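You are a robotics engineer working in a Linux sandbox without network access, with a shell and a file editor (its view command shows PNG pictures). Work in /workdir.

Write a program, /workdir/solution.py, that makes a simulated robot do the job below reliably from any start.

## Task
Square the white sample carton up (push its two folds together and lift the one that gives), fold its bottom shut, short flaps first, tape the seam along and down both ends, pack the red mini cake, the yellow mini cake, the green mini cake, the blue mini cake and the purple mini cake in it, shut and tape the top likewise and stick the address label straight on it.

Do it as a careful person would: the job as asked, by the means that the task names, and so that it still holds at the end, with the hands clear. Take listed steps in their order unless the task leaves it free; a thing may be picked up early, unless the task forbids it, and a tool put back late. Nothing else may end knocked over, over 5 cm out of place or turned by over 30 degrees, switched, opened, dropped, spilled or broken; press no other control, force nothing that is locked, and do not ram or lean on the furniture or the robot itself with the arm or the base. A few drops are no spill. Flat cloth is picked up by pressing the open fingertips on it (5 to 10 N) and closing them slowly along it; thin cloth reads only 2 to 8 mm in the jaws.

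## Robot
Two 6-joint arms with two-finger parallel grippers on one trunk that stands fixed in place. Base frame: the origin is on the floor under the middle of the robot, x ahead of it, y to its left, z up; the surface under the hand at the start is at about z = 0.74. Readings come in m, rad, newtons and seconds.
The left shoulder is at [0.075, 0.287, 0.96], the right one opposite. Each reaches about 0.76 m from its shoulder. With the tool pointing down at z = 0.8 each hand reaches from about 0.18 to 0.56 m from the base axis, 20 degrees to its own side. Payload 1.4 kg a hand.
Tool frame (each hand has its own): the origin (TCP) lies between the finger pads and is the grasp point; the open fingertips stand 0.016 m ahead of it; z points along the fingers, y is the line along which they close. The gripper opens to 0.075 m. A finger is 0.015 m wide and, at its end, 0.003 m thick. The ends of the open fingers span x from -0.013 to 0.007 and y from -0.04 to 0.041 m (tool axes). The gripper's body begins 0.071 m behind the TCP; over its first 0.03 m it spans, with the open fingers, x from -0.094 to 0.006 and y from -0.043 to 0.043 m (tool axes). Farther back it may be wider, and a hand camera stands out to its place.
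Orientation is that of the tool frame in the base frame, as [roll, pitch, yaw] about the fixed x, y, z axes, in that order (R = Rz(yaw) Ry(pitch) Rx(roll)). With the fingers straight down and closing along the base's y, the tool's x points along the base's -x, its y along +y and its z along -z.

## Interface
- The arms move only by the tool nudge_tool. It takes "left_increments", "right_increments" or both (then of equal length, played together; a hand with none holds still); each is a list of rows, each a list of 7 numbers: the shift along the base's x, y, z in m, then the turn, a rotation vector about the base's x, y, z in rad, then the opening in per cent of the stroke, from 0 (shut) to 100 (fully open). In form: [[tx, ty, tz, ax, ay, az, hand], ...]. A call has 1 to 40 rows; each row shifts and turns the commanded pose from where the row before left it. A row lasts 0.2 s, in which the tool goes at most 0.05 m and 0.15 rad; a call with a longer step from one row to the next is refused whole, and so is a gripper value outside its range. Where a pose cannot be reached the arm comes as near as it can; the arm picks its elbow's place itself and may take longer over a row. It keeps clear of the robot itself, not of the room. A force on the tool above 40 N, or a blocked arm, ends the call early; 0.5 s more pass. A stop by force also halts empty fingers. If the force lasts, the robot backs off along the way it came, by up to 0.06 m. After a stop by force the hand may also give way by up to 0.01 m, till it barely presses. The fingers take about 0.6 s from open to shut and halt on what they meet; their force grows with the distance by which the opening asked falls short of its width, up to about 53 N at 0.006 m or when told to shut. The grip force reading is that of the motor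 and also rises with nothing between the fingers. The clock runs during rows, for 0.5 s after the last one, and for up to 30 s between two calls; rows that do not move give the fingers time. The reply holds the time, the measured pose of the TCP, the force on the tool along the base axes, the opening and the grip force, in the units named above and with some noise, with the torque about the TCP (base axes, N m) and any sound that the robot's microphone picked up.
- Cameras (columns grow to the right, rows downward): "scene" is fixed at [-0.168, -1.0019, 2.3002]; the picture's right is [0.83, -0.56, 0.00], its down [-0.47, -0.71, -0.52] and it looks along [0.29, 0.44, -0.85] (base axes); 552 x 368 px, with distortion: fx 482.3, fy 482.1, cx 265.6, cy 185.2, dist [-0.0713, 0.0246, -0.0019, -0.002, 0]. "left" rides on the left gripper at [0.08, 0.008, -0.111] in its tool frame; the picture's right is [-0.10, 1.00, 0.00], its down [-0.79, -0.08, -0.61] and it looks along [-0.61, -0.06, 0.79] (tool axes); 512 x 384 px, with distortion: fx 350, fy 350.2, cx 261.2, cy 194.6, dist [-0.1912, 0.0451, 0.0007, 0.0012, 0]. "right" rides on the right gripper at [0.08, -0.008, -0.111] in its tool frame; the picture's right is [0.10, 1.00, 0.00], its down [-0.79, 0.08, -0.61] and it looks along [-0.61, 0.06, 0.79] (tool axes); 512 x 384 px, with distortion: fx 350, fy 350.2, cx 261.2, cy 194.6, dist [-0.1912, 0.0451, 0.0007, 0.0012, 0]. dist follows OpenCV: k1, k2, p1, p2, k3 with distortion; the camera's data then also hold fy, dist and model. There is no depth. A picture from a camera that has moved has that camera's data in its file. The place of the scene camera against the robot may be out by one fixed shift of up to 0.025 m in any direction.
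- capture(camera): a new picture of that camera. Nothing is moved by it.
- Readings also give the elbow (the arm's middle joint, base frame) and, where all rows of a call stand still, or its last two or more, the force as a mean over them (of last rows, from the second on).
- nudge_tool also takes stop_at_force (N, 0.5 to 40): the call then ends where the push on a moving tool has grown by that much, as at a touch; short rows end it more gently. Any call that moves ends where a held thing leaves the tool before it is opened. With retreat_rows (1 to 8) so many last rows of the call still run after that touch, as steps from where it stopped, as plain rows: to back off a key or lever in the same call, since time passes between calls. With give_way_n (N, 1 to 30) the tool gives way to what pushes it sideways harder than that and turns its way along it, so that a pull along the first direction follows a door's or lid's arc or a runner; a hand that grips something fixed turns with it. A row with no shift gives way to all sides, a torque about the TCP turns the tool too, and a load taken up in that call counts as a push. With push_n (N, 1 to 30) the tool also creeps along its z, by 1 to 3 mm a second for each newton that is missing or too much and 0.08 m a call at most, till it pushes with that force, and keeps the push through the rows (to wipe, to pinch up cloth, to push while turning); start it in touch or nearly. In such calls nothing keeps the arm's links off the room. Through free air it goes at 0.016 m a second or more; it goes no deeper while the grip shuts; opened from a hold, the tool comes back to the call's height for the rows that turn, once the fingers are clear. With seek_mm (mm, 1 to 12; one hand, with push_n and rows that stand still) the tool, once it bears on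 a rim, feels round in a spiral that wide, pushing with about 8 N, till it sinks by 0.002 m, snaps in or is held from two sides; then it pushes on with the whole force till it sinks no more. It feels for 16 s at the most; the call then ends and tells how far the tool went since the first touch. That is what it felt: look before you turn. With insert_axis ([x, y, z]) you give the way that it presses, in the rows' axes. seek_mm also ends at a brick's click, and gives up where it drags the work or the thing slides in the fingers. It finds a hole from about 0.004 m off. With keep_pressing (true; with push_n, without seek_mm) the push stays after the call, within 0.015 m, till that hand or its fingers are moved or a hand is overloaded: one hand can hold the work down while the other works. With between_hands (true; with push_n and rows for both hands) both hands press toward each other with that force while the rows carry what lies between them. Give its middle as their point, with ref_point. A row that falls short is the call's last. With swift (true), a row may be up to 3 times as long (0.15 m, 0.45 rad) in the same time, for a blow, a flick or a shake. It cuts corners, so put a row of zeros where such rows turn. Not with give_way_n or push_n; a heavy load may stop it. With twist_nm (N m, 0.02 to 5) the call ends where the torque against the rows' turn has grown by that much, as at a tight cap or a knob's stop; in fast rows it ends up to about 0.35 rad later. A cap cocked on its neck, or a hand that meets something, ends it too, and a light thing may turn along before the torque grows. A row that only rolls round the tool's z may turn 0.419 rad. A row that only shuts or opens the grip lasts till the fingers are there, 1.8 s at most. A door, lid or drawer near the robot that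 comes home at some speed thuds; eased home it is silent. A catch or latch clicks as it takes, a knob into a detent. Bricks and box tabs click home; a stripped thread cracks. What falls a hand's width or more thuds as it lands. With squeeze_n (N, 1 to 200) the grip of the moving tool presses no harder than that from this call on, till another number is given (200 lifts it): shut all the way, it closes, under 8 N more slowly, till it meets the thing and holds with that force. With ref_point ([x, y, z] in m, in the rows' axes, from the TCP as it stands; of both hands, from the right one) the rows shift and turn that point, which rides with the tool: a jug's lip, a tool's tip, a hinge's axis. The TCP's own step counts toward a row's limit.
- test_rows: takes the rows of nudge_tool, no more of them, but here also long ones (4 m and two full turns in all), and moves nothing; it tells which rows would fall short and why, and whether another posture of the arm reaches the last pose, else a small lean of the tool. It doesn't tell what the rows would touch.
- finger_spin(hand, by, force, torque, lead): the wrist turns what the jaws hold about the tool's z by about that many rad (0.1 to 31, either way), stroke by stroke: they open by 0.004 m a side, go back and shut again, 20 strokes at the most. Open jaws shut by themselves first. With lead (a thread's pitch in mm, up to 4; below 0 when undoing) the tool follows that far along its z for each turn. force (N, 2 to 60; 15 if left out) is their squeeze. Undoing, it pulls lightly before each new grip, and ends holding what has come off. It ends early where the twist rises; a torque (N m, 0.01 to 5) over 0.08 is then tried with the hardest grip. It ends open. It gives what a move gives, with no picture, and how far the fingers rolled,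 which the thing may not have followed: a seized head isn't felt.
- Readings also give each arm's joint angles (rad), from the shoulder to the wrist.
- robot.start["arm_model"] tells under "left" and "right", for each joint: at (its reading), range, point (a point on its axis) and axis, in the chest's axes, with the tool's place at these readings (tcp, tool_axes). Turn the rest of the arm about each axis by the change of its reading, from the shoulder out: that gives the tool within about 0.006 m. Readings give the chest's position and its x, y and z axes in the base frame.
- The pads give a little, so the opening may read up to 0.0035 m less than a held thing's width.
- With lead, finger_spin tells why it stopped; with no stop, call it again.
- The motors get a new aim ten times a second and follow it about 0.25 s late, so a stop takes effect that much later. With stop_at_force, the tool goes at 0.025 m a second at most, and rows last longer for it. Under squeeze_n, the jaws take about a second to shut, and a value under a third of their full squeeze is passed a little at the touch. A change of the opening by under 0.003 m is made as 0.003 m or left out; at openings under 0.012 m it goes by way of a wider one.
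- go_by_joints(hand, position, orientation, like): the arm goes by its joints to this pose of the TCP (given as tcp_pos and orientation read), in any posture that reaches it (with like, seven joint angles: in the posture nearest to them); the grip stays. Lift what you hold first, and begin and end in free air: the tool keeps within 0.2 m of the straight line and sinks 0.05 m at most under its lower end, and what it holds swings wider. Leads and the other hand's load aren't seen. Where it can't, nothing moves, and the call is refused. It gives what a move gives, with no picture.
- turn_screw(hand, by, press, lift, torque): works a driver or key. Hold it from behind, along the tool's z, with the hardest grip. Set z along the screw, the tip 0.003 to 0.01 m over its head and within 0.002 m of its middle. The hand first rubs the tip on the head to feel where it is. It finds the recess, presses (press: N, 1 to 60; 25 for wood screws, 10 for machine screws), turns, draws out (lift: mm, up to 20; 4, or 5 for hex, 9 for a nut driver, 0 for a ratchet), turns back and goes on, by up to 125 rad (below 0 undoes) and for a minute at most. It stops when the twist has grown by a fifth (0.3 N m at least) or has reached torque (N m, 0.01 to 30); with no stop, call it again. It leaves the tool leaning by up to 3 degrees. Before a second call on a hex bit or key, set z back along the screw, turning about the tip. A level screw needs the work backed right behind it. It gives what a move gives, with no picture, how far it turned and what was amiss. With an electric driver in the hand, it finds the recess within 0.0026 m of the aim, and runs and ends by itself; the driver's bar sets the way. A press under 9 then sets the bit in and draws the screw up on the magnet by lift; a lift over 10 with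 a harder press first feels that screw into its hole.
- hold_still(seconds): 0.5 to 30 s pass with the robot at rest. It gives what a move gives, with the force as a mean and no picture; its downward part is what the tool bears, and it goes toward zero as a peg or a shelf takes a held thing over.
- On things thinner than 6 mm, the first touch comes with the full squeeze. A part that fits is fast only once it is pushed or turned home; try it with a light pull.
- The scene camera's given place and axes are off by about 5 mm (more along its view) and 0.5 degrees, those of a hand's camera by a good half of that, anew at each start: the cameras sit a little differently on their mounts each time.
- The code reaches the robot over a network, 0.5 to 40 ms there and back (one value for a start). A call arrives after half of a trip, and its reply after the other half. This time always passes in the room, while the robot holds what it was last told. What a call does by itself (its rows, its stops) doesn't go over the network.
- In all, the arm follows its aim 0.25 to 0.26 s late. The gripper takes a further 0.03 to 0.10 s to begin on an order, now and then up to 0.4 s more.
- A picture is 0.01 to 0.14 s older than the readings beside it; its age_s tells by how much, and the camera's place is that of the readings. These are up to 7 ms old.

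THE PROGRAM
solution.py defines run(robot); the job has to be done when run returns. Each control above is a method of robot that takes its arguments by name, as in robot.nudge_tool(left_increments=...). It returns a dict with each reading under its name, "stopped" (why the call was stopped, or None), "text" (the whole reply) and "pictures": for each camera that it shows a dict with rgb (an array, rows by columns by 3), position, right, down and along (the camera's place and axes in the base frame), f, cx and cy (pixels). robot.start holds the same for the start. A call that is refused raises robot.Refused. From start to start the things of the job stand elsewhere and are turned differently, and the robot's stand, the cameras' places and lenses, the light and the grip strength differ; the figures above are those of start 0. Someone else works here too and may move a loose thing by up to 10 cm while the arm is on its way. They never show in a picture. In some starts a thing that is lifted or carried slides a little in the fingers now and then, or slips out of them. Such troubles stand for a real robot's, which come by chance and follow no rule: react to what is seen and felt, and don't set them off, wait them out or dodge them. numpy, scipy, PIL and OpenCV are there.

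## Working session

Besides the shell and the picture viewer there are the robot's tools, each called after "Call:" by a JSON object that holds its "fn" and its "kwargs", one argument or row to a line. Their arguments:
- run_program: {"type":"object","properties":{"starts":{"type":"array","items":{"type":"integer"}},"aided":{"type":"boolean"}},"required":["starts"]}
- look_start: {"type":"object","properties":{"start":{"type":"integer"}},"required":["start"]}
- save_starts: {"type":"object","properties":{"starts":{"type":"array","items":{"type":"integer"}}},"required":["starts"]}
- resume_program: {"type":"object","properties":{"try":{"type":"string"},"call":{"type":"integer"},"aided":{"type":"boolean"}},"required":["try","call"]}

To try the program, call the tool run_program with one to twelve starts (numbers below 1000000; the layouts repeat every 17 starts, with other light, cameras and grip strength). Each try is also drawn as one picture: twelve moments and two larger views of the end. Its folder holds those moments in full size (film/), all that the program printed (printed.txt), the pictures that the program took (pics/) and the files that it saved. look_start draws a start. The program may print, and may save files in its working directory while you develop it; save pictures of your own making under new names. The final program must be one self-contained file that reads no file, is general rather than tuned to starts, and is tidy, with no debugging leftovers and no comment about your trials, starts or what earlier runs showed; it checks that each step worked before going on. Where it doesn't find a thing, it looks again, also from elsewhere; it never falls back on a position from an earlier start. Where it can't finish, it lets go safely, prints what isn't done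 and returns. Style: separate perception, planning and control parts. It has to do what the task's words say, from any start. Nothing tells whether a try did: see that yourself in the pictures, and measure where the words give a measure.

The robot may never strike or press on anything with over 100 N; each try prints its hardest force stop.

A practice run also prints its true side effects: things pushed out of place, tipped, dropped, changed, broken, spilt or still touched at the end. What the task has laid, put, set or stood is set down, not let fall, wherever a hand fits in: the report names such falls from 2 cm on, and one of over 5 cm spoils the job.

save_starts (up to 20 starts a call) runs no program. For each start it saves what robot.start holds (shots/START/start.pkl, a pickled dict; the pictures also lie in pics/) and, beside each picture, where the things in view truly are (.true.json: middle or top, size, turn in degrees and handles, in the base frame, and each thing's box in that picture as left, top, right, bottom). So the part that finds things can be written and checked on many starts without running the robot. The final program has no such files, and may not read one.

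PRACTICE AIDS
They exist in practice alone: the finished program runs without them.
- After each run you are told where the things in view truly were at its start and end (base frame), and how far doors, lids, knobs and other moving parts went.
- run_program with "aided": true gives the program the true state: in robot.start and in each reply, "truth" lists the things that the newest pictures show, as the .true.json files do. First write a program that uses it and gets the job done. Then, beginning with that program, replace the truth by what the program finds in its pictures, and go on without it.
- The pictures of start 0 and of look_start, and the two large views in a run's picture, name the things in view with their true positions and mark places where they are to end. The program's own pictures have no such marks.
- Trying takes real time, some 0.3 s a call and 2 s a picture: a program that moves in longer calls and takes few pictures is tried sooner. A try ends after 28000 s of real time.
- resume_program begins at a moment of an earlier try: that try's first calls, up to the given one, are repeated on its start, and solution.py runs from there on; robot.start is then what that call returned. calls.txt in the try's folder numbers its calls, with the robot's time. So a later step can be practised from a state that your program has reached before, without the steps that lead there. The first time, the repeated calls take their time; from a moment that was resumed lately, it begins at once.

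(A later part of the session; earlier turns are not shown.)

```bash
cd /workdir/dev; cat worker.py; cat drive.py; cat go.sh
```

```text
from plans import *


# =====================================================================================
# Control: looking at the things and handling the loose ones
# =====================================================================================
SURVEY = {
    "left": [(-0.4, -0.4, 2.1, 1.3, 1.3, -1.6), (0.8, 0.1, 2.1, 1.1, 2.4, -1.0), (0.6, 0.3, 1.4, 1.2, 1.8, -0.8),
             (0.6, 0.1, 1.6, 1.0, 1.6, 0.4), (0.4, -0.4, 2.3, 0.4, 1.2, 1.7), (0.2, 0.0, 2.2, 0.3, 0.8, 1.4),
             (0.2, 0.4, 1.7, 1.3, 0.8, 1.6), (0.0, 0.0, 1.5, 1.4, 1.57, 0.0)],
    "right": [(0.7, -0.1, 2.2, 0.5, 2.4, -0.9), (0.0, -0.2, 2.2, 0.7, 2.3, -1.8), (-0.8, 0.4, 1.4, 1.3, 1.6, -1.1),
              (-0.8, 0.0, 2.1, 0.9, 0.9, 1.4), (-0.3, 0.0, 1.7, 1.3, 1.8, 1.6), (0.4, 0.2, 1.3, 1.4, 1.5, 1.5),
              (0.2, 0.3, 1.9, 0.8, 0.8, 1.8), (0.0, -0.1, 1.5, 1.3, 1.57, 0.0)]}
SIGHT = {"left": unit(vec(0.25, -0.6, -0.75)), "right": unit(vec(0.4, 0.3, -0.85))}
LOOKOUTS = (("left", 0.4, 0.05), ("right", 0.42, -0.55), ("left", 0.6, 0.2), ("right", 0.3, -0.25), ("left", 0.62, -0.1),
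            ("right", 0.65, -0.4), ("left", 0.3, 0.3), ("right", 0.45, -0.1))


def confirm(condition, otherwise):
    if not condition:
        raise Failure(otherwise)


class Worker:
    """Keeps track of where the things are, and takes and puts the loose ones."""

    def __init__(self, robot):
        self.arms = Mover(robot)
        self.things = self.arms.things
        self.palettes = {}
        self.seen = []      # the evidence of the last look
        self.guesses = []   # states in which the present motion may leave the carton
        self.loads = {}     # for a hand that holds something: its name, the thing where it lay, and the tool's pose in its frame
        self.gun_home = None

    @property
    def carton(self):
        return self.things["carton"]

    # ---- looking -------------------------------------------------------------------
    def survey(self):
        """Look over the whole table, calibrate the arms on it and find the things."""
        arms, views = self.arms, []
        arms.swing({hand: [PARK[hand]] for hand in SIDE})
        for hand in SIDE:
            for posture in SURVEY[hand]:
                arms.jump(hand, vec(*posture))
                arms.rest()
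                views.append(arms.look(hand))
            arms.jump(hand, PARK[hand])
        models, misfit = calibrate(views)
        confirm(misfit < 1.5, "the views of the table do not fit together")
        arms.adopt(models)
        self.palettes = {hand: Palette([view for view in views if view.hand == hand]) for hand in SIDE}
        self.things.update(find_things([Evidence(view, self.palettes[view.hand]) for view in views]))
        for name in SOUGHT:
            self.known(name)

    def look(self, hands, on_wood=None):
        self.arms.rest()
        self.seen = [Evidence(self.arms.look(hand), self.palettes[hand], self.arms.body(OTHER[hand]), on_wood) for hand in hands]
        return self.seen

    def view_from(self, hands, target, distance=0.42, sight=None):
        def viewpoints(hands):
            poses = {}
            for hand in hands:
                poses[hand] = plan_view(self.arms, hand, target, SIGHT[hand] if sight is None else sight, distance, poses.get(OTHER[hand]))
            return poses

        try:
            self.arms.travel(viewpoints(hands), STROKE)
        except Failure:
            for hand in hands:
                self.arms.travel(viewpoints([hand]), STROKE)

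    def look_for(self, name, thing):
        """Search the whole table for a thing, from more and more places."""
        evidences, others = [], [other for key, other in self.things.items() if key not in (name, "table")]
        for hand, x, y in LOOKOUTS:
            with contextlib.suppress(Failure):
                self.park(OTHER[hand])
                self.view_from([hand], vec(x, y, TABLE_Z), 0.5, vec(x - 0.2, 0, -0.7))
                evidences += self.look([hand])
                found = find_anywhere(thing, evidences, self.things["bench"], others)
                if found:
                    self.things[name] = found
                    return found
        raise Failure("the %s is not to be found" % (name + " cake" * (name in COLOURS)))

    def known(self, name):
        return self.things.get(name) or self.look_for(name, SOUGHT[name])

    def still_there(self, name, hand, tolerance, **options):
        """Measure a thing anew from where the hand is. One that does not show is no longer known."""
        expected = self.things.pop(name)
        found = find(expected, self.look([hand]), **options)
        confirm(found, "the %s is gone from its place" % (name + " cake" * (name in COLOURS)))
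        self.things[name] = found
        return separation(found, expected) < tolerance

    def see(self, name, hand, distance):
        for _ in range(3):
            self.view_from([hand], self.known(name).middle, distance)
            if self.still_there(name, hand, 0.04):
                break
        return self.things[name]

    def see_carton(self, *guesses, hands=tuple(SIDE)):
        """Measure the carton anew, and note loose things that have moved. The given hands are free to move for a good view."""
        guesses, self.guesses = guesses or self.guesses or [self.carton], []
        for _ in range(3):
            self.things["carton"] = guesses[0]
            with contextlib.suppress(Cramped):
                self.view_from(hands, guesses[0].middle)
            self.look(SIDE, lambda points: np.abs(self.things["bench"].inside(points) - 0.25) < 0.25)
            self.things["carton"] = find_carton(guesses, self.seen)
            if likeness(self.carton, self.seen) < 0.6:
                self.look_for("carton", guesses[0])
            elif norm(self.carton.middle - guesses[0].middle) < 0.05:
                break
            guesses = [self.carton]
        self.things.update(find_moved({name: self.things[name] for name in ("gun", *COLOURS) if name in self.things}, self.seen))
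        return self.carton

    # ---- small motions -------------------------------------------------------------
    def park(self, *hands):
        away = [hand for hand in hands if np.abs(self.arms.posture(hand) - PARK[hand]).max() > 0.02]
        self.arms.travel({hand: PARK[hand] for hand in away})

    def move(self, paths, **options):
        stop = self.arms.follow(paths, **options)
        confirm(not stop, "an arm was stopped: %s" % stop)

    def go(self, hand, *path, **options):
        self.move({hand: path}, **options)

    def arrive(self, hand, T, **options):
        self.go(hand, T, **options)
        self.arms.settle({hand: T})

    def pinch(self, paths):
        """Hands come by the first pose of their paths to the second, and take a flap there."""
        arms, poses = self.arms, {hand: path[1] for hand, path in paths.items()}
        arms.travel({hand: path[0] for hand, path in paths.items()}, PINCH_OPENING)
        self.move({hand: [T] for hand, T in poses.items()}, speed=0.08)
        arms.settle(poses, 0.003, 2)
        self.move({hand: [Step(arms.aimed(hand), opening=0)] for hand in poses}, rest=3)
        for hand in poses:
            confirm(0.0012 < arms.width(hand) < 0.009, "the %s hand has missed the flap" % hand)

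    def withdraw(self, hand):
        """Open a hand and draw it back from whatever it touches."""
        arms, here = self.arms, self.arms.where(hand)
        arms.go(hand, here)
        arms.let_go(hand, min(STROKE, max(PINCH_OPENING, arms.width(hand) + 0.01)))
        for T in (raised(drawn_back(here, 0.04), 0.015), raised(drawn_back(here, 0.05), 0.08)):
            if arms.merits(hand, T, without=("carton",), alone=False) > 0:
                arms.go(hand, T)

    def recover(self):
        """After a trouble: stop pressing, put back what the hands still hold, draw them away and look at the carton."""
        arms = self.arms
        arms.follow({hand: [arms.where(hand)] for hand in self.loads or SIDE})
        for hand in list(self.loads):
            if arms.width(hand) < self.loads[hand][1].THICKNESS:
                del self.loads[hand]
            elif self.loads[hand][0] in COLOURS:
                arms.go(hand, raised(arms.where(hand), max(0, TABLE_Z + 0.24 - arms.where(hand)[2, 3])))
        for hand in sorted(SIDE, key=lambda hand: hand not in self.loads):
            with contextlib.suppress(Failure):
                self.put_down(hand) if hand in self.loads else self.withdraw(hand)
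        self.park(*(set(SIDE) - set(self.loads)))
        for hand in list(self.loads):
            self.put_down(hand)
        for hand in SIDE:
            arms.grip(hand, STROKE, 1, squeeze_n=200)
        if "carton" in self.things:
            self.see_carton(self.carton, *self.guesses)

    # ---- loose things --------------------------------------------------------------
    def lift(self, hand, name, grip, height, speed):
        thing = self.things.pop(name)
        self.loads[hand] = name, thing, grip
        self.arms.take(hand, carried(inv(grip), thing.BALLS), thing.MASS, tf(inv(grip), thing.CENTRE))
        self.go(hand, raised(thing.T @ grip, height), speed=speed)

    def put_down(self, hand, T=None):
        """Set what the hand holds on the table, with the tool at T or else where it was taken."""
        arms, (name, thing, grip) = self.arms, self.loads[hand]
        T = thing.T @ grip if T is None else T
        arms.travel({hand: raised(T, 0.05)}, speed=0.14, turn=0.5)
        self.go(hand, raised(T, 0.015), speed=0.08)
        arms.settle({hand: raised(T, 0.015)}, 0.004, 1)
        self.go(hand, Step(raised(arms.aimed(hand), -0.016), -5 * thing.MASS * EZ, tf(inv(grip), thing.CENTRE)), speed=0.04)
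        del self.loads[hand]
        self.things[name] = thing.moved_to(T @ inv(grip))
        arms.let_go(hand, min(STROKE, arms.width(hand) + 0.028))
        self.go(hand, raised(T, 0.06))
        arms.grip(hand, STROKE, 1, squeeze_n=200)

    def pick_cake(self, hand, name, tilt):
        """Take a cake with the given tilt of the tool."""
        arms, grips = self.arms, cake_grips([CAKE_TILTS[tilt]], CAKE_YAWS)
        for _ in range(3):
            cake = self.things[name]
            swing = np.abs(arms.model[hand].rough_joints(cake.T @ grips) - arms.posture(hand)).max(1)
            grip = best(grips, cake_merits(arms, hand, name, cake.T)[tilt], "take the %s cake" % name, 0.15, -0.005 * swing)
            arms.travel({hand: raised(cake.T @ grip, 0.06)}, CAKE_OPENING)
            if self.still_there(name, hand, 0.015):
                break
        T = self.things[name].T @ grip
        self.go(hand, raised(T, 0.04), raised(T, 0.002), speed=0.08)
        arms.settle({hand: T})
        arms.grip(hand, 0, 8, squeeze_n=3)
        confirm(0.044 < arms.width(hand) < 0.06, "the %s cake is not in the hand" % name)
        self.lift(hand, name, grip, 0.07, 0.1)

    def move_cake(self, name, zone, tilts=None):
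        hand, tilt, there = plan_cake_move(self.arms, name, zone, tilts)
        self.park(OTHER[hand])
        self.pick_cake(hand, name, tilt)
        self.put_down(hand, there)

    def check_seat(self, before, after, grip):
        confirm(grip is not TAPING_GRIP or (before != after).sum() <= 0.3 * before.sum(), "the tape gun has slid in the fingers")

    def take_gun(self, grip):
        def handle():
            return handle_outline(arms.where("right") @ inv(grip), *self.look(["right"]))

        arms = self.arms
        for _ in range(3):
            gun = self.see("gun", "right", 0.36)
            require(gun_merits(arms, gun, grip[None])[0], "take the tape gun")
            arms.travel({"right": raised(gun.T @ grip, 0.07)}, STROKE)
            if stays(gun, self.look(["right"])):
                break
        self.go("right", Step(raised(gun.T @ grip, 0.05), opening=0.05), gun.T @ grip, speed=0.08)
        arms.settle({"right": gun.T @ grip})
        arms.grip("right", 0, 5)
        confirm(0.017 < arms.width("right") < 0.031, "the tape gun is not in the hand")
        self.gun_home, before = self.gun_home or gun, handle()
        self.lift("right", "gun", grip, 0.05, 0.05)
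        self.check_seat(before, handle(), grip)

    def move_gun(self, places, liking, taping=False):
        grip, place = plan_gun_move(self.arms, self.things["gun"], places, liking, taping)
        self.take_gun(grip)
        self.put_down("right", place.T @ grip)

    def stage_gun(self):
        """Lay the gun so that the hand can take it for taping."""
        gun = self.known("gun")
        if gun_merits(self.arms, gun, TAPING_GRIP[None])[0] < 0.03:
            places = gun_places((22, 28, 34, 40))
            self.move_gun(places, [-separation(place, self.gun_home or gun) for place in places], True)

    def return_gun(self):
        home = self.gun_home
        if home and separation(self.known("gun"), home) > 0.02:
            nearer = unit((arm_base("right") - home.middle) * vec(1, 1, 0))
            self.move_gun([home.moved_to(shifted(home.T, shift * nearer)) for shift in (0, 0.012, 0.024)], (0, -1, -2))
            confirm(separation(self.see("gun", "right", 0.36), home) < 0.05, "the tape gun is not back in its place")

    def clear(self, zone):
        """Move the cakes and the gun away from the zone's points, and fetch cakes that the carton would hem in."""
        arms = self.arms
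        for name in COLOURS:
            if self.known(name) and (clearance(arms, zone, [name]) < 0.012 or hemmed_in(arms, name)):
                self.move_cake(name, zone)
        gun = self.known("gun")
        if clearance(arms, zone, ["gun"]) < 0.012:
            places = [place for place in gun_places((0, 12, 24, 30, 36)) if min(block.distance(zone).min() for block in place.blocks()) > 0.02]
            self.move_gun(places, [0.2 * (gun_merits(arms, place, TAPING_GRIP[None])[0] > 0.06) - separation(place, gun) for place in places])
"""dev driver: truth-backed finders, checkpoints, dry world"""
import glob, time, copy
import job as J
from job import *
from lab import Lab, log, pickle, os, sys, traceback
from lab2 import true_carton
np.set_printoptions(precision=3,suppress=True,linewidth=200)
import worker as W
def relabel(c,guess):
    best=None
    for s in ((1,1,1),(1,-1,-1),(-1,1,-1),(-1,-1,1)):
        T=c.T@pose(R=np.diag(s).astype(float)); score=np.trace(T[:3,:3].T@guess.T[:3,:3])
        if best is None or score>best[0]: best=(score,Carton(T,{(e*s[2],a,d*s[a]):v for (e,a,d),v in c.flaps.items()},c.shear*s[2]))
    return best[1]
def truth_carton(truth):
    """frame with z toward the top end"""
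    loc={'left':-EX,'right':EX,'front':EY,'back':-EY}
    shear=(90-truth.get('right wall',truth.get('left wall'))['now'])*DEG; best=None
    for sh in (shear,-shear):
        c=Carton(np.eye(4),None,sh); P=[];Q=[]
        for k,t in truth.items():
            w=k.split()
            if k=='carton': P.append(c.hinge(1,1,1)[:3,3]*vec(1,1,0)); Q.append(t['centre'])
            elif w[-1]=='flap':
                key=(1 if w[1]=='top' else -1,int(w[0] in('front','back')),int(loc[w[0]].sum())); P.append(c.hinge(*key)[:3,3]); Q.append(t['pivot']); c.flaps[key]=t['now']*DEG
            elif w[-1]=='wall': P.append(c.hinge(1,int(w[0]=='back'),int(loc[w[0]].sum()))[:3,3]*vec(1,1,0)); Q.append(t['centre'])
        P,Q=np.array(P),np.array(Q); R,e=Rotation.align_vectors(Q-Q.mean(0),P-P.mean(0)); R=R.as_matrix(); c.T=pose(Q.mean(0)-R@P.mean(0),R)
        if best is None or e<best[0]: best=(e,c)
    return best[1],best[0]
def show(c):
    f=lambda e:' '.join('%d'%round(c.flaps[(e,)+k[1:]]/DEG) for k in (LEFT_FLAP,RIGHT_FLAP,NEAR_FLAP,FAR_FLAP))
    return 'at %s yaw %.1f z%s shear %.1f LRNF %s / %s'%(c.T[:3,3],azimuth(c.T[:3,0])/DEG,c.T[:3,2].round(2),c.shear/DEG,f(1),f(-1))
def err(t,x): return 'NONE' if x is None else '%.0f %.0f %.1f'%(*(x.middle-t.middle)[:2]*1000,difference(t.T,x.T)[5]/DEG*bool(x.TURN))
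def cerr(t,c): return err(t,c)+' z%.0f sh%.1f fl '%((c.T-t.T)[2,3]*1000,(c.shear-t.shear)/DEG)+' '.join('%.0f'%((c.flaps[k]-t.flaps[k])/DEG) for k in SHORT_FLAPS+LONG_FLAPS)
NAMES=['survey','upend','bottom','turn',*COLOURS,'top','label']
def true_thing(lab,name,near):
    if name=='gun': t=lab.truth['red tape gun']; return Gun.lying_at(t['centre'],t['yaw']*DEG)
    if name=='feeder': t=lab.truth['address label']; return Feeder(pose(t['centre'],rz((t['yaw']+90)*DEG)))
    if name in COLOURS: return Cake(on_table(min(lab.cakes if lab.n>60 else lab.all_cakes.values(),key=lambda t:norm(t['centre']-near.middle))['centre']),name)
    fresh={k:t for k,t in lab.truth.items() if t['n']>lab.n-2 or lab.n<60}
    c,e=truth_carton({**{k:t for k,t in lab.truth.items() if 'wall' in k and not any('wall' in f for f in fresh)},**fresh})
    for k,t in lab.truth.items():
        w=k.split()
        if w[-1]=='flap': c.flaps[(1 if w[1]=='top' else -1,int(w[0] in('front','back')),1 if w[0] in('right','front') else -1)]=t['now']*DEG
    return relabel(c,near)
class Stop(Exception): pass
class DevJob(Job):
    stage=0; troubles=0; limit=99
    def true(s,name,near):
        try: return true_thing(s.arms.robot,name,near)
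        except Exception: return None
    def keep(s,kind,**k):
        a=s.arms; pickle.dump(dict(kind=kind,views=k.pop('views',None) or [e.view for e in s.seen],n=a.robot.n,arms=[a.spheres(h,a.where(h)) for h in SIDE],things=dict(s.things),**k),open('see_%03d_%s.pkl'%(a.robot.n,kind),'wb'))
    def survey(s):
        def cal(views):
            m=calibrate(views); s.views=views; log('MISFIT %.2f'%m[1]); return m
        W.calibrate=cal; super().survey(); true={k:s.true(k,s.things[k]) for k in SOUGHT}
        s.keep('things',views=s.__dict__.pop('views'),true={**s.things,**true})
        log('FOUND',*['%s %s [%s]'%(k,s.things[k].middle[:2].round(2),true[k] and err(true[k],s.things[k])) for k in SOUGHT])
    def see_carton(s,*g,**k):
        guesses=g or s.guesses or [s.carton]; before=dict(s.things); c=super().see_carton(*g,**k); t=s.true('carton',c)
        log('SEE',s.arms.robot.n,sys._getframe(1).f_code.co_name,show(c),'off',err(guesses[0],c),'like %.2f'%likeness(c,s.seen),'ERR',t and cerr(t,c))
        for n in ('gun',*COLOURS):
            if s.things.get(n) is not before.get(n): log('MOVED',n,err(before[n],s.things[n]))
        s.keep('carton',expected=guesses[0],guesses=guesses,true=t or c)
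        if not k: checkpoint(s)
        return c
    def still_there(s,name,hand,*a,**k):
        e=s.things[name]
        try: return super().still_there(name,hand,*a,**k)
        finally:
            x=s.things.get(name); t=s.true(name,x or e); log('THING',s.arms.robot.n,name,'off',err(e,x),'like %.2f'%likeness(x or e,s.seen),'ERR',t and err(t,x)); s.keep(name if name not in COLOURS else 'cake',expected=e,true=t or x)
    def sight_gun(s):
        g=None
        try: g=super().sight_gun(); return g
        finally:
            G=Gun(s.arms.where('right')@inv(TAPING_GRIP)); c=s.carton; t=s.true('carton',c); tg=dict(s.arms.robot.truth.get('red tape gun',{})); s.keep('sight',expected=G,true=t,gun=tg)
            from gtrue import true_gun
            N=g is not None and GunNose(s.arms.where('right')@inv(g))
            log('SIGHT',s.arms.robot.n,N and (inv(G.T)@N.T)[:3,3]*1000,N and 'like %.2f'%likeness(N,s.seen,.3),'true',tg and t and (inv(G.T)@c.T@inv(t.T)@true_gun(G.T,tg))[:3,3]*1000,'gap %.3f'%np.ptp(c.gap))
    def hold_long_flaps(s):
        try: super().hold_long_flaps()
        finally: log('HOLD %.1f'%(1000*(s.arms.where('left')-s.arms.aimed('left'))[2,3]))
    def tape(s,grip):
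        a=s.arms; old=a.track; out=[]
        def tr(legs,*x,**k):
            old(legs,*x,**k); st=legs[0]['right'][0]
            if norm(st.wrench[:3])>3: out.append('%d'%(1000*(tf(a.where('right'),st.at)-tf(st.T,st.at))@unit(st.wrench[:3])))
        a.track=tr
        try: super().tape(grip)
        finally: a.__dict__.pop('track',0); log('BEYOND',*out)
    def look_inside(s,*a):
        ev=super().look_inside(*a); c=s.carton; s.keep('inside',expected=c,true=c)
        log('INSIDE',s.arms.robot.n,a,'fit %.2f'%edge_fit(c,ev)); return ev
    def lift(s,hand,name,*a):
        if name=='gun': log('STAYS %.2f'%likeness(s.things[name],s.seen,.05)); s.keep('near',expected=s.things[name],true=s.things[name])
        log('LIFT',s.arms.robot.n,hand,name,'width %.4f'%s.arms.width(hand)); super().lift(hand,name,*a)
    def check_seat(s,a,b,g):
        log('SEAT',s.arms.robot.n,g is TAPING_GRIP,a.sum(),b.sum(),'%.2f'%((a!=b).sum()/max(1,a.sum()))); super().check_seat(a,b,g)
    def is_taped(s):
        if not s.carton.shut: return False
        a=taped_share(s.carton,s.seen,-.115,.115),taped_depth(s.carton,s.seen,-1); r=super().is_taped()
        log('TAPE %.2f %.3f'%a,'%.3f'%taped_depth(s.carton,s.seen,1),r); s.keep('tape',expected=s.carton,true=s.carton); return r
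    def recover(s):
        log('RECOVER',s.arms.robot.n)
        try: super().recover()
        except Exception: log(traceback.format_exc()); raise
    def attempt(s,step,tries=6):
        def f():
            try: step()
            except (Failure,s.arms.robot.Refused) as e:
                log('TROUBLE',s.arms.robot.n,e,'<',*[x.name+':%d'%x.lineno for x in traceback.extract_tb(e.__traceback__)[1:]]); s.arms.robot.capture(camera='scene'); s.troubles+=1
                if s.troubles>s.limit: raise Stop
                raise
        return super().attempt(f,tries)
def checkpoint(job):
    a=job.arms; lab=a.robot; d={k:v for k,v in a.__dict__.items() if k not in('robot','reading','track')}
    for f in glob.glob('ck_%03d_*'%lab.n): os.remove(f)
    pickle.dump(dict(arms=d,job={k:v for k,v in job.__dict__.items() if k not in('arms','things','seen','troubles','limit')},n=lab.n,truth=lab.truth,cakes=lab.cakes,all_cakes=lab.all_cakes,
        reading={k:v for k,v in a.reading.items() if k!='pictures'}),open('ck_%03d_%s.pkl'%(lab.n,(NAMES+['end'])[job.stage]),'wb'))
def load_checkpoint(job,lab,f):
    d=pickle.load(open(f,'rb')); job.arms.__dict__.update(d["arms"]); job.arms.reading=d['reading']; job.things=job.arms.things; job.__dict__.update(d['job'])
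    lab.n,lab.truth,lab.cakes,lab.all_cakes=d['n'],d['truth'],d['cakes'],d['all_cakes']
def run(robot,ck=None,until=None,limit=5):
    lab=Lab(robot); t0=time.time()
    if ck:
        class S: start=pickle.load(open(ck,'rb'))['reading']
        job=DevJob(S); job.arms.robot=lab; load_checkpoint(job,lab,ck); job.look(SIDE)
    else: job=DevJob(lab)
    job.limit=limit; steps=job.steps(); last=NAMES.index(until)+1 if until else len(steps)
    try:
        while job.stage<last and job.attempt(steps[job.stage][1]):
            log('DONE',lab.n,NAMES[job.stage],'t=%.0f real=%.0f cpu=%.0f'%(job.arms.reading['time'],time.time()-t0,time.process_time())); job.stage+=1; checkpoint(job)
        if job.stage==len(steps): job.attempt(job.return_gun,3); job.park(*SIDE)
        print('reached',(NAMES+['end'])[job.stage])
    except Exception as e:
        isinstance(e,Stop) or log(traceback.format_exc()); print('FAILED',lab.n,NAMES[min(job.stage,10)],repr(e))
#!/bin/bash
# go.sh [checkpoint-glob] [until]: write the dev stub
ck=None; [ -n "$1" ] && [ "$1" != - ] && ck="'$(ls /workdir/runs/$1 | tail -1)'"
un=None; [ -n "$2" ] && un="'$2'"
printf "import sys\nsys.path.insert(0,'/workdir/dev')\nimport drive\ndef run(robot): drive.run(robot,$ck,$un,${3:-5})\n" > /workdir/solution.py; tail -1 /workdir/solution.py
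```

```bash
cd /workdir; ls runs/089_start336; ls runs/089_start336/pics | tail -20; tail -30 runs/089_start336/log.txt
```

```text
calls.txt
ck_051_upend.pkl
ck_073_upend.pkl
ck_081_upend.pkl
ck_089_upend.pkl
ck_097_upend.pkl
ck_105_upend.pkl
ck_113_upend.pkl
ck_128_upend.pkl
ck_136_upend.pkl
ck_144_upend.pkl
ck_186_upend.pkl
ck_212_upend.pkl
ck_223_bottom.pkl
ck_235_bottom.pkl
ck_253_bottom.pkl
ck_270_bottom.pkl
ck_302_bottom.pkl
ck_320_bottom.pkl
ck_331_bottom.pkl
ck_403_bottom.pkl
ck_406_turn.pkl
ck_414_turn.pkl
ck_432_turn.pkl
ck_445_turn.pkl
ck_458_red.pkl
ck_486_yellow.pkl
ck_513_green.pkl
ck_556_blue.pkl
ck_601_purple.pkl
ck_645_top.pkl
ck_664_top.pkl
ck_681_top.pkl
ck_712_top.pkl
ck_730_top.pkl
ck_741_top.pkl
ck_811_top.pkl
ck_814_label.pkl
ck_818_label.pkl
ck_829_label.pkl
ck_844_label.pkl
ck_848_label.pkl
ck_885_end.pkl
film
film.png
log.txt
pics
printed.txt
rec.pkl
see_051_things.pkl
see_054_cake.pkl
see_073_carton.pkl
see_081_carton.pkl
see_089_carton.pkl
see_097_carton.pkl
see_105_carton.pkl
see_113_carton.pkl
see_128_carton.pkl
see_136_carton.pkl
see_144_carton.pkl
see_148_cake.pkl
see_162_gun.pkl
see_172_near.pkl
see_186_carton.pkl
see_212_carton.pkl
see_223_carton.pkl
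see_235_carton.pkl
see_253_carton.pkl
see_270_carton.pkl
see_302_carton.pkl
see_320_carton.pkl
see_331_carton.pkl
see_334_gun.pkl
see_344_near.pkl
see_351_sight.pkl
see_403_carton.pkl
see_406_tape.pkl
see_414_carton.pkl
see_432_carton.pkl
see_445_carton.pkl
see_458_carton.pkl
see_462_cake.pkl
see_471_inside.pkl
see_486_carton.pkl
see_490_cake.pkl
see_499_inside.pkl
see_513_carton.pkl
see_517_cake.pkl
see_534_cake.pkl
see_542_inside.pkl
see_556_carton.pkl
see_560_cake.pkl
see_577_cake.pkl
see_586_inside.pkl
see_601_carton.pkl
see_605_cake.pkl
see_622_cake.pkl
see_630_inside.pkl
see_645_carton.pkl
see_664_carton.pkl
see_681_carton.pkl
see_712_carton.pkl
see_730_carton.pkl
see_741_carton.pkl
see_744_gun.pkl
see_754_near.pkl
see_761_sight.pkl
see_811_carton.pkl
see_814_tape.pkl
see_818_carton.pkl
see_829_carton.pkl
see_844_carton.pkl
see_848_carton.pkl
see_852_feeder.pkl
see_866_carton.pkl
see_885_carton.pkl
see_888_gun.pkl
see_898_near.pkl
see_911_gun.pkl
solution.py
910_left.json
910_left.png
923_left.json
923_left.png
924_right.json
924_right.png
943_left.json
943_left.png
944_right.json
944_right.png
947_right.json
947_right.png
950_right.json
950_right.png
957_right.json
957_right.png
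960_right.json
960_right.png
970_right.json
970_right.png
HEARD 784 rip
TEXT 785 heard: rip
HEARD 785 rip
TEXT 786 heard: rip
HEARD 786 rip
TEXT 791 heard: rip
HEARD 791 rip
TEXT 793 heard: rip
HEARD 793 rip
TEXT 796 heard: snap
HEARD 796 snap
SEE 811 tape at [ 0.456 -0.221  0.792] yaw -52.6 z[0. 0. 1.] shear 0.0 LRNF 90 90 90 90 / 90 90 90 90 off 3 -1 -0.0 like 0.77 ERR 0 -1 0.1 z-0 sh0.0 fl 0 0 -0 0
BEYOND 1 1 1 -1 -2 0 0 0 0 -1 0 0 0 0 0 0
TAPE 1.00 0.048 0.048 True
DONE 814 top t=1384 real=2693 cpu=172
SEE 818 stick_label at [ 0.455 -0.221  0.792] yaw -52.6 z[0. 0. 1.] shear 0.0 LRNF 90 90 90 90 / 90 90 90 90 off -1 0 0.0 like 0.75 ERR -1 -1 0.1 z-0 sh0.0 fl 0 0 -0 0
SEE 829 stick_label at [ 0.455 -0.221  0.792] yaw -53.0 z[0. 0. 1.] shear 0.0 LRNF 90 90 90 90 / 90 90 90 90 off 0 -0 -0.4 like 0.77 ERR -1 -1 -0.3 z-0 sh0.0 fl 0 0 -0 0
TROUBLE 829 the label does not show on the carton < stick_label:468 confirm:21
RECOVER 830
SEE 844 recover at [ 0.455 -0.221  0.792] yaw -53.4 z[0. 0. 1.] shear 0.0 LRNF 90 90 90 90 / 90 90 90 90 off 0 0 -0.4 like 0.76 ERR -1 -1 -0.6 z0 sh0.0 fl 0 0 -0 0
SEE 848 stick_label at [ 0.455 -0.221  0.792] yaw -53.4 z[0. 0. 1.] shear 0.0 LRNF 90 90 90 90 / 90 90 90 90 off 0 0 0.0 like 0.76 ERR -1 -1 -0.6 z0 sh0.0 fl 0 0 -0 0
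THING 852 feeder off 1 3 0.0 like 0.98 ERR -1 1 -0.1
SEE 866 lay_label at [ 0.454 -0.22   0.792] yaw -52.6 z[0. 0. 1.] shear 0.0 LRNF 90 90 90 90 / 90 90 90 90 off -1 1 0.8 like 0.74 ERR -2 0 0.1 z0 sh0.0 fl 0 0 -0 0
SEE 885 stick_label at [ 0.455 -0.223  0.792] yaw -53.0 z[0. 0. 1.] shear 0.0 LRNF 90 90 90 90 / 90 90 90 90 off 1 -3 -0.4 like 0.86 ERR -2 -2 -0.2 z0 sh0.0 fl 0 0 -0 0
DONE 885 label t=1498 real=2891 cpu=176
THING 888 gun off -2 -0 -0.6 like 0.97 ERR -5 -1 0.8
STAYS 0.78
LIFT 898 right gun width 0.0218
SEAT 901 False 4909 5195 0.07
THING 911 gun off -3 -1 -0.6 like 0.92 ERR -2 1 0.5
```

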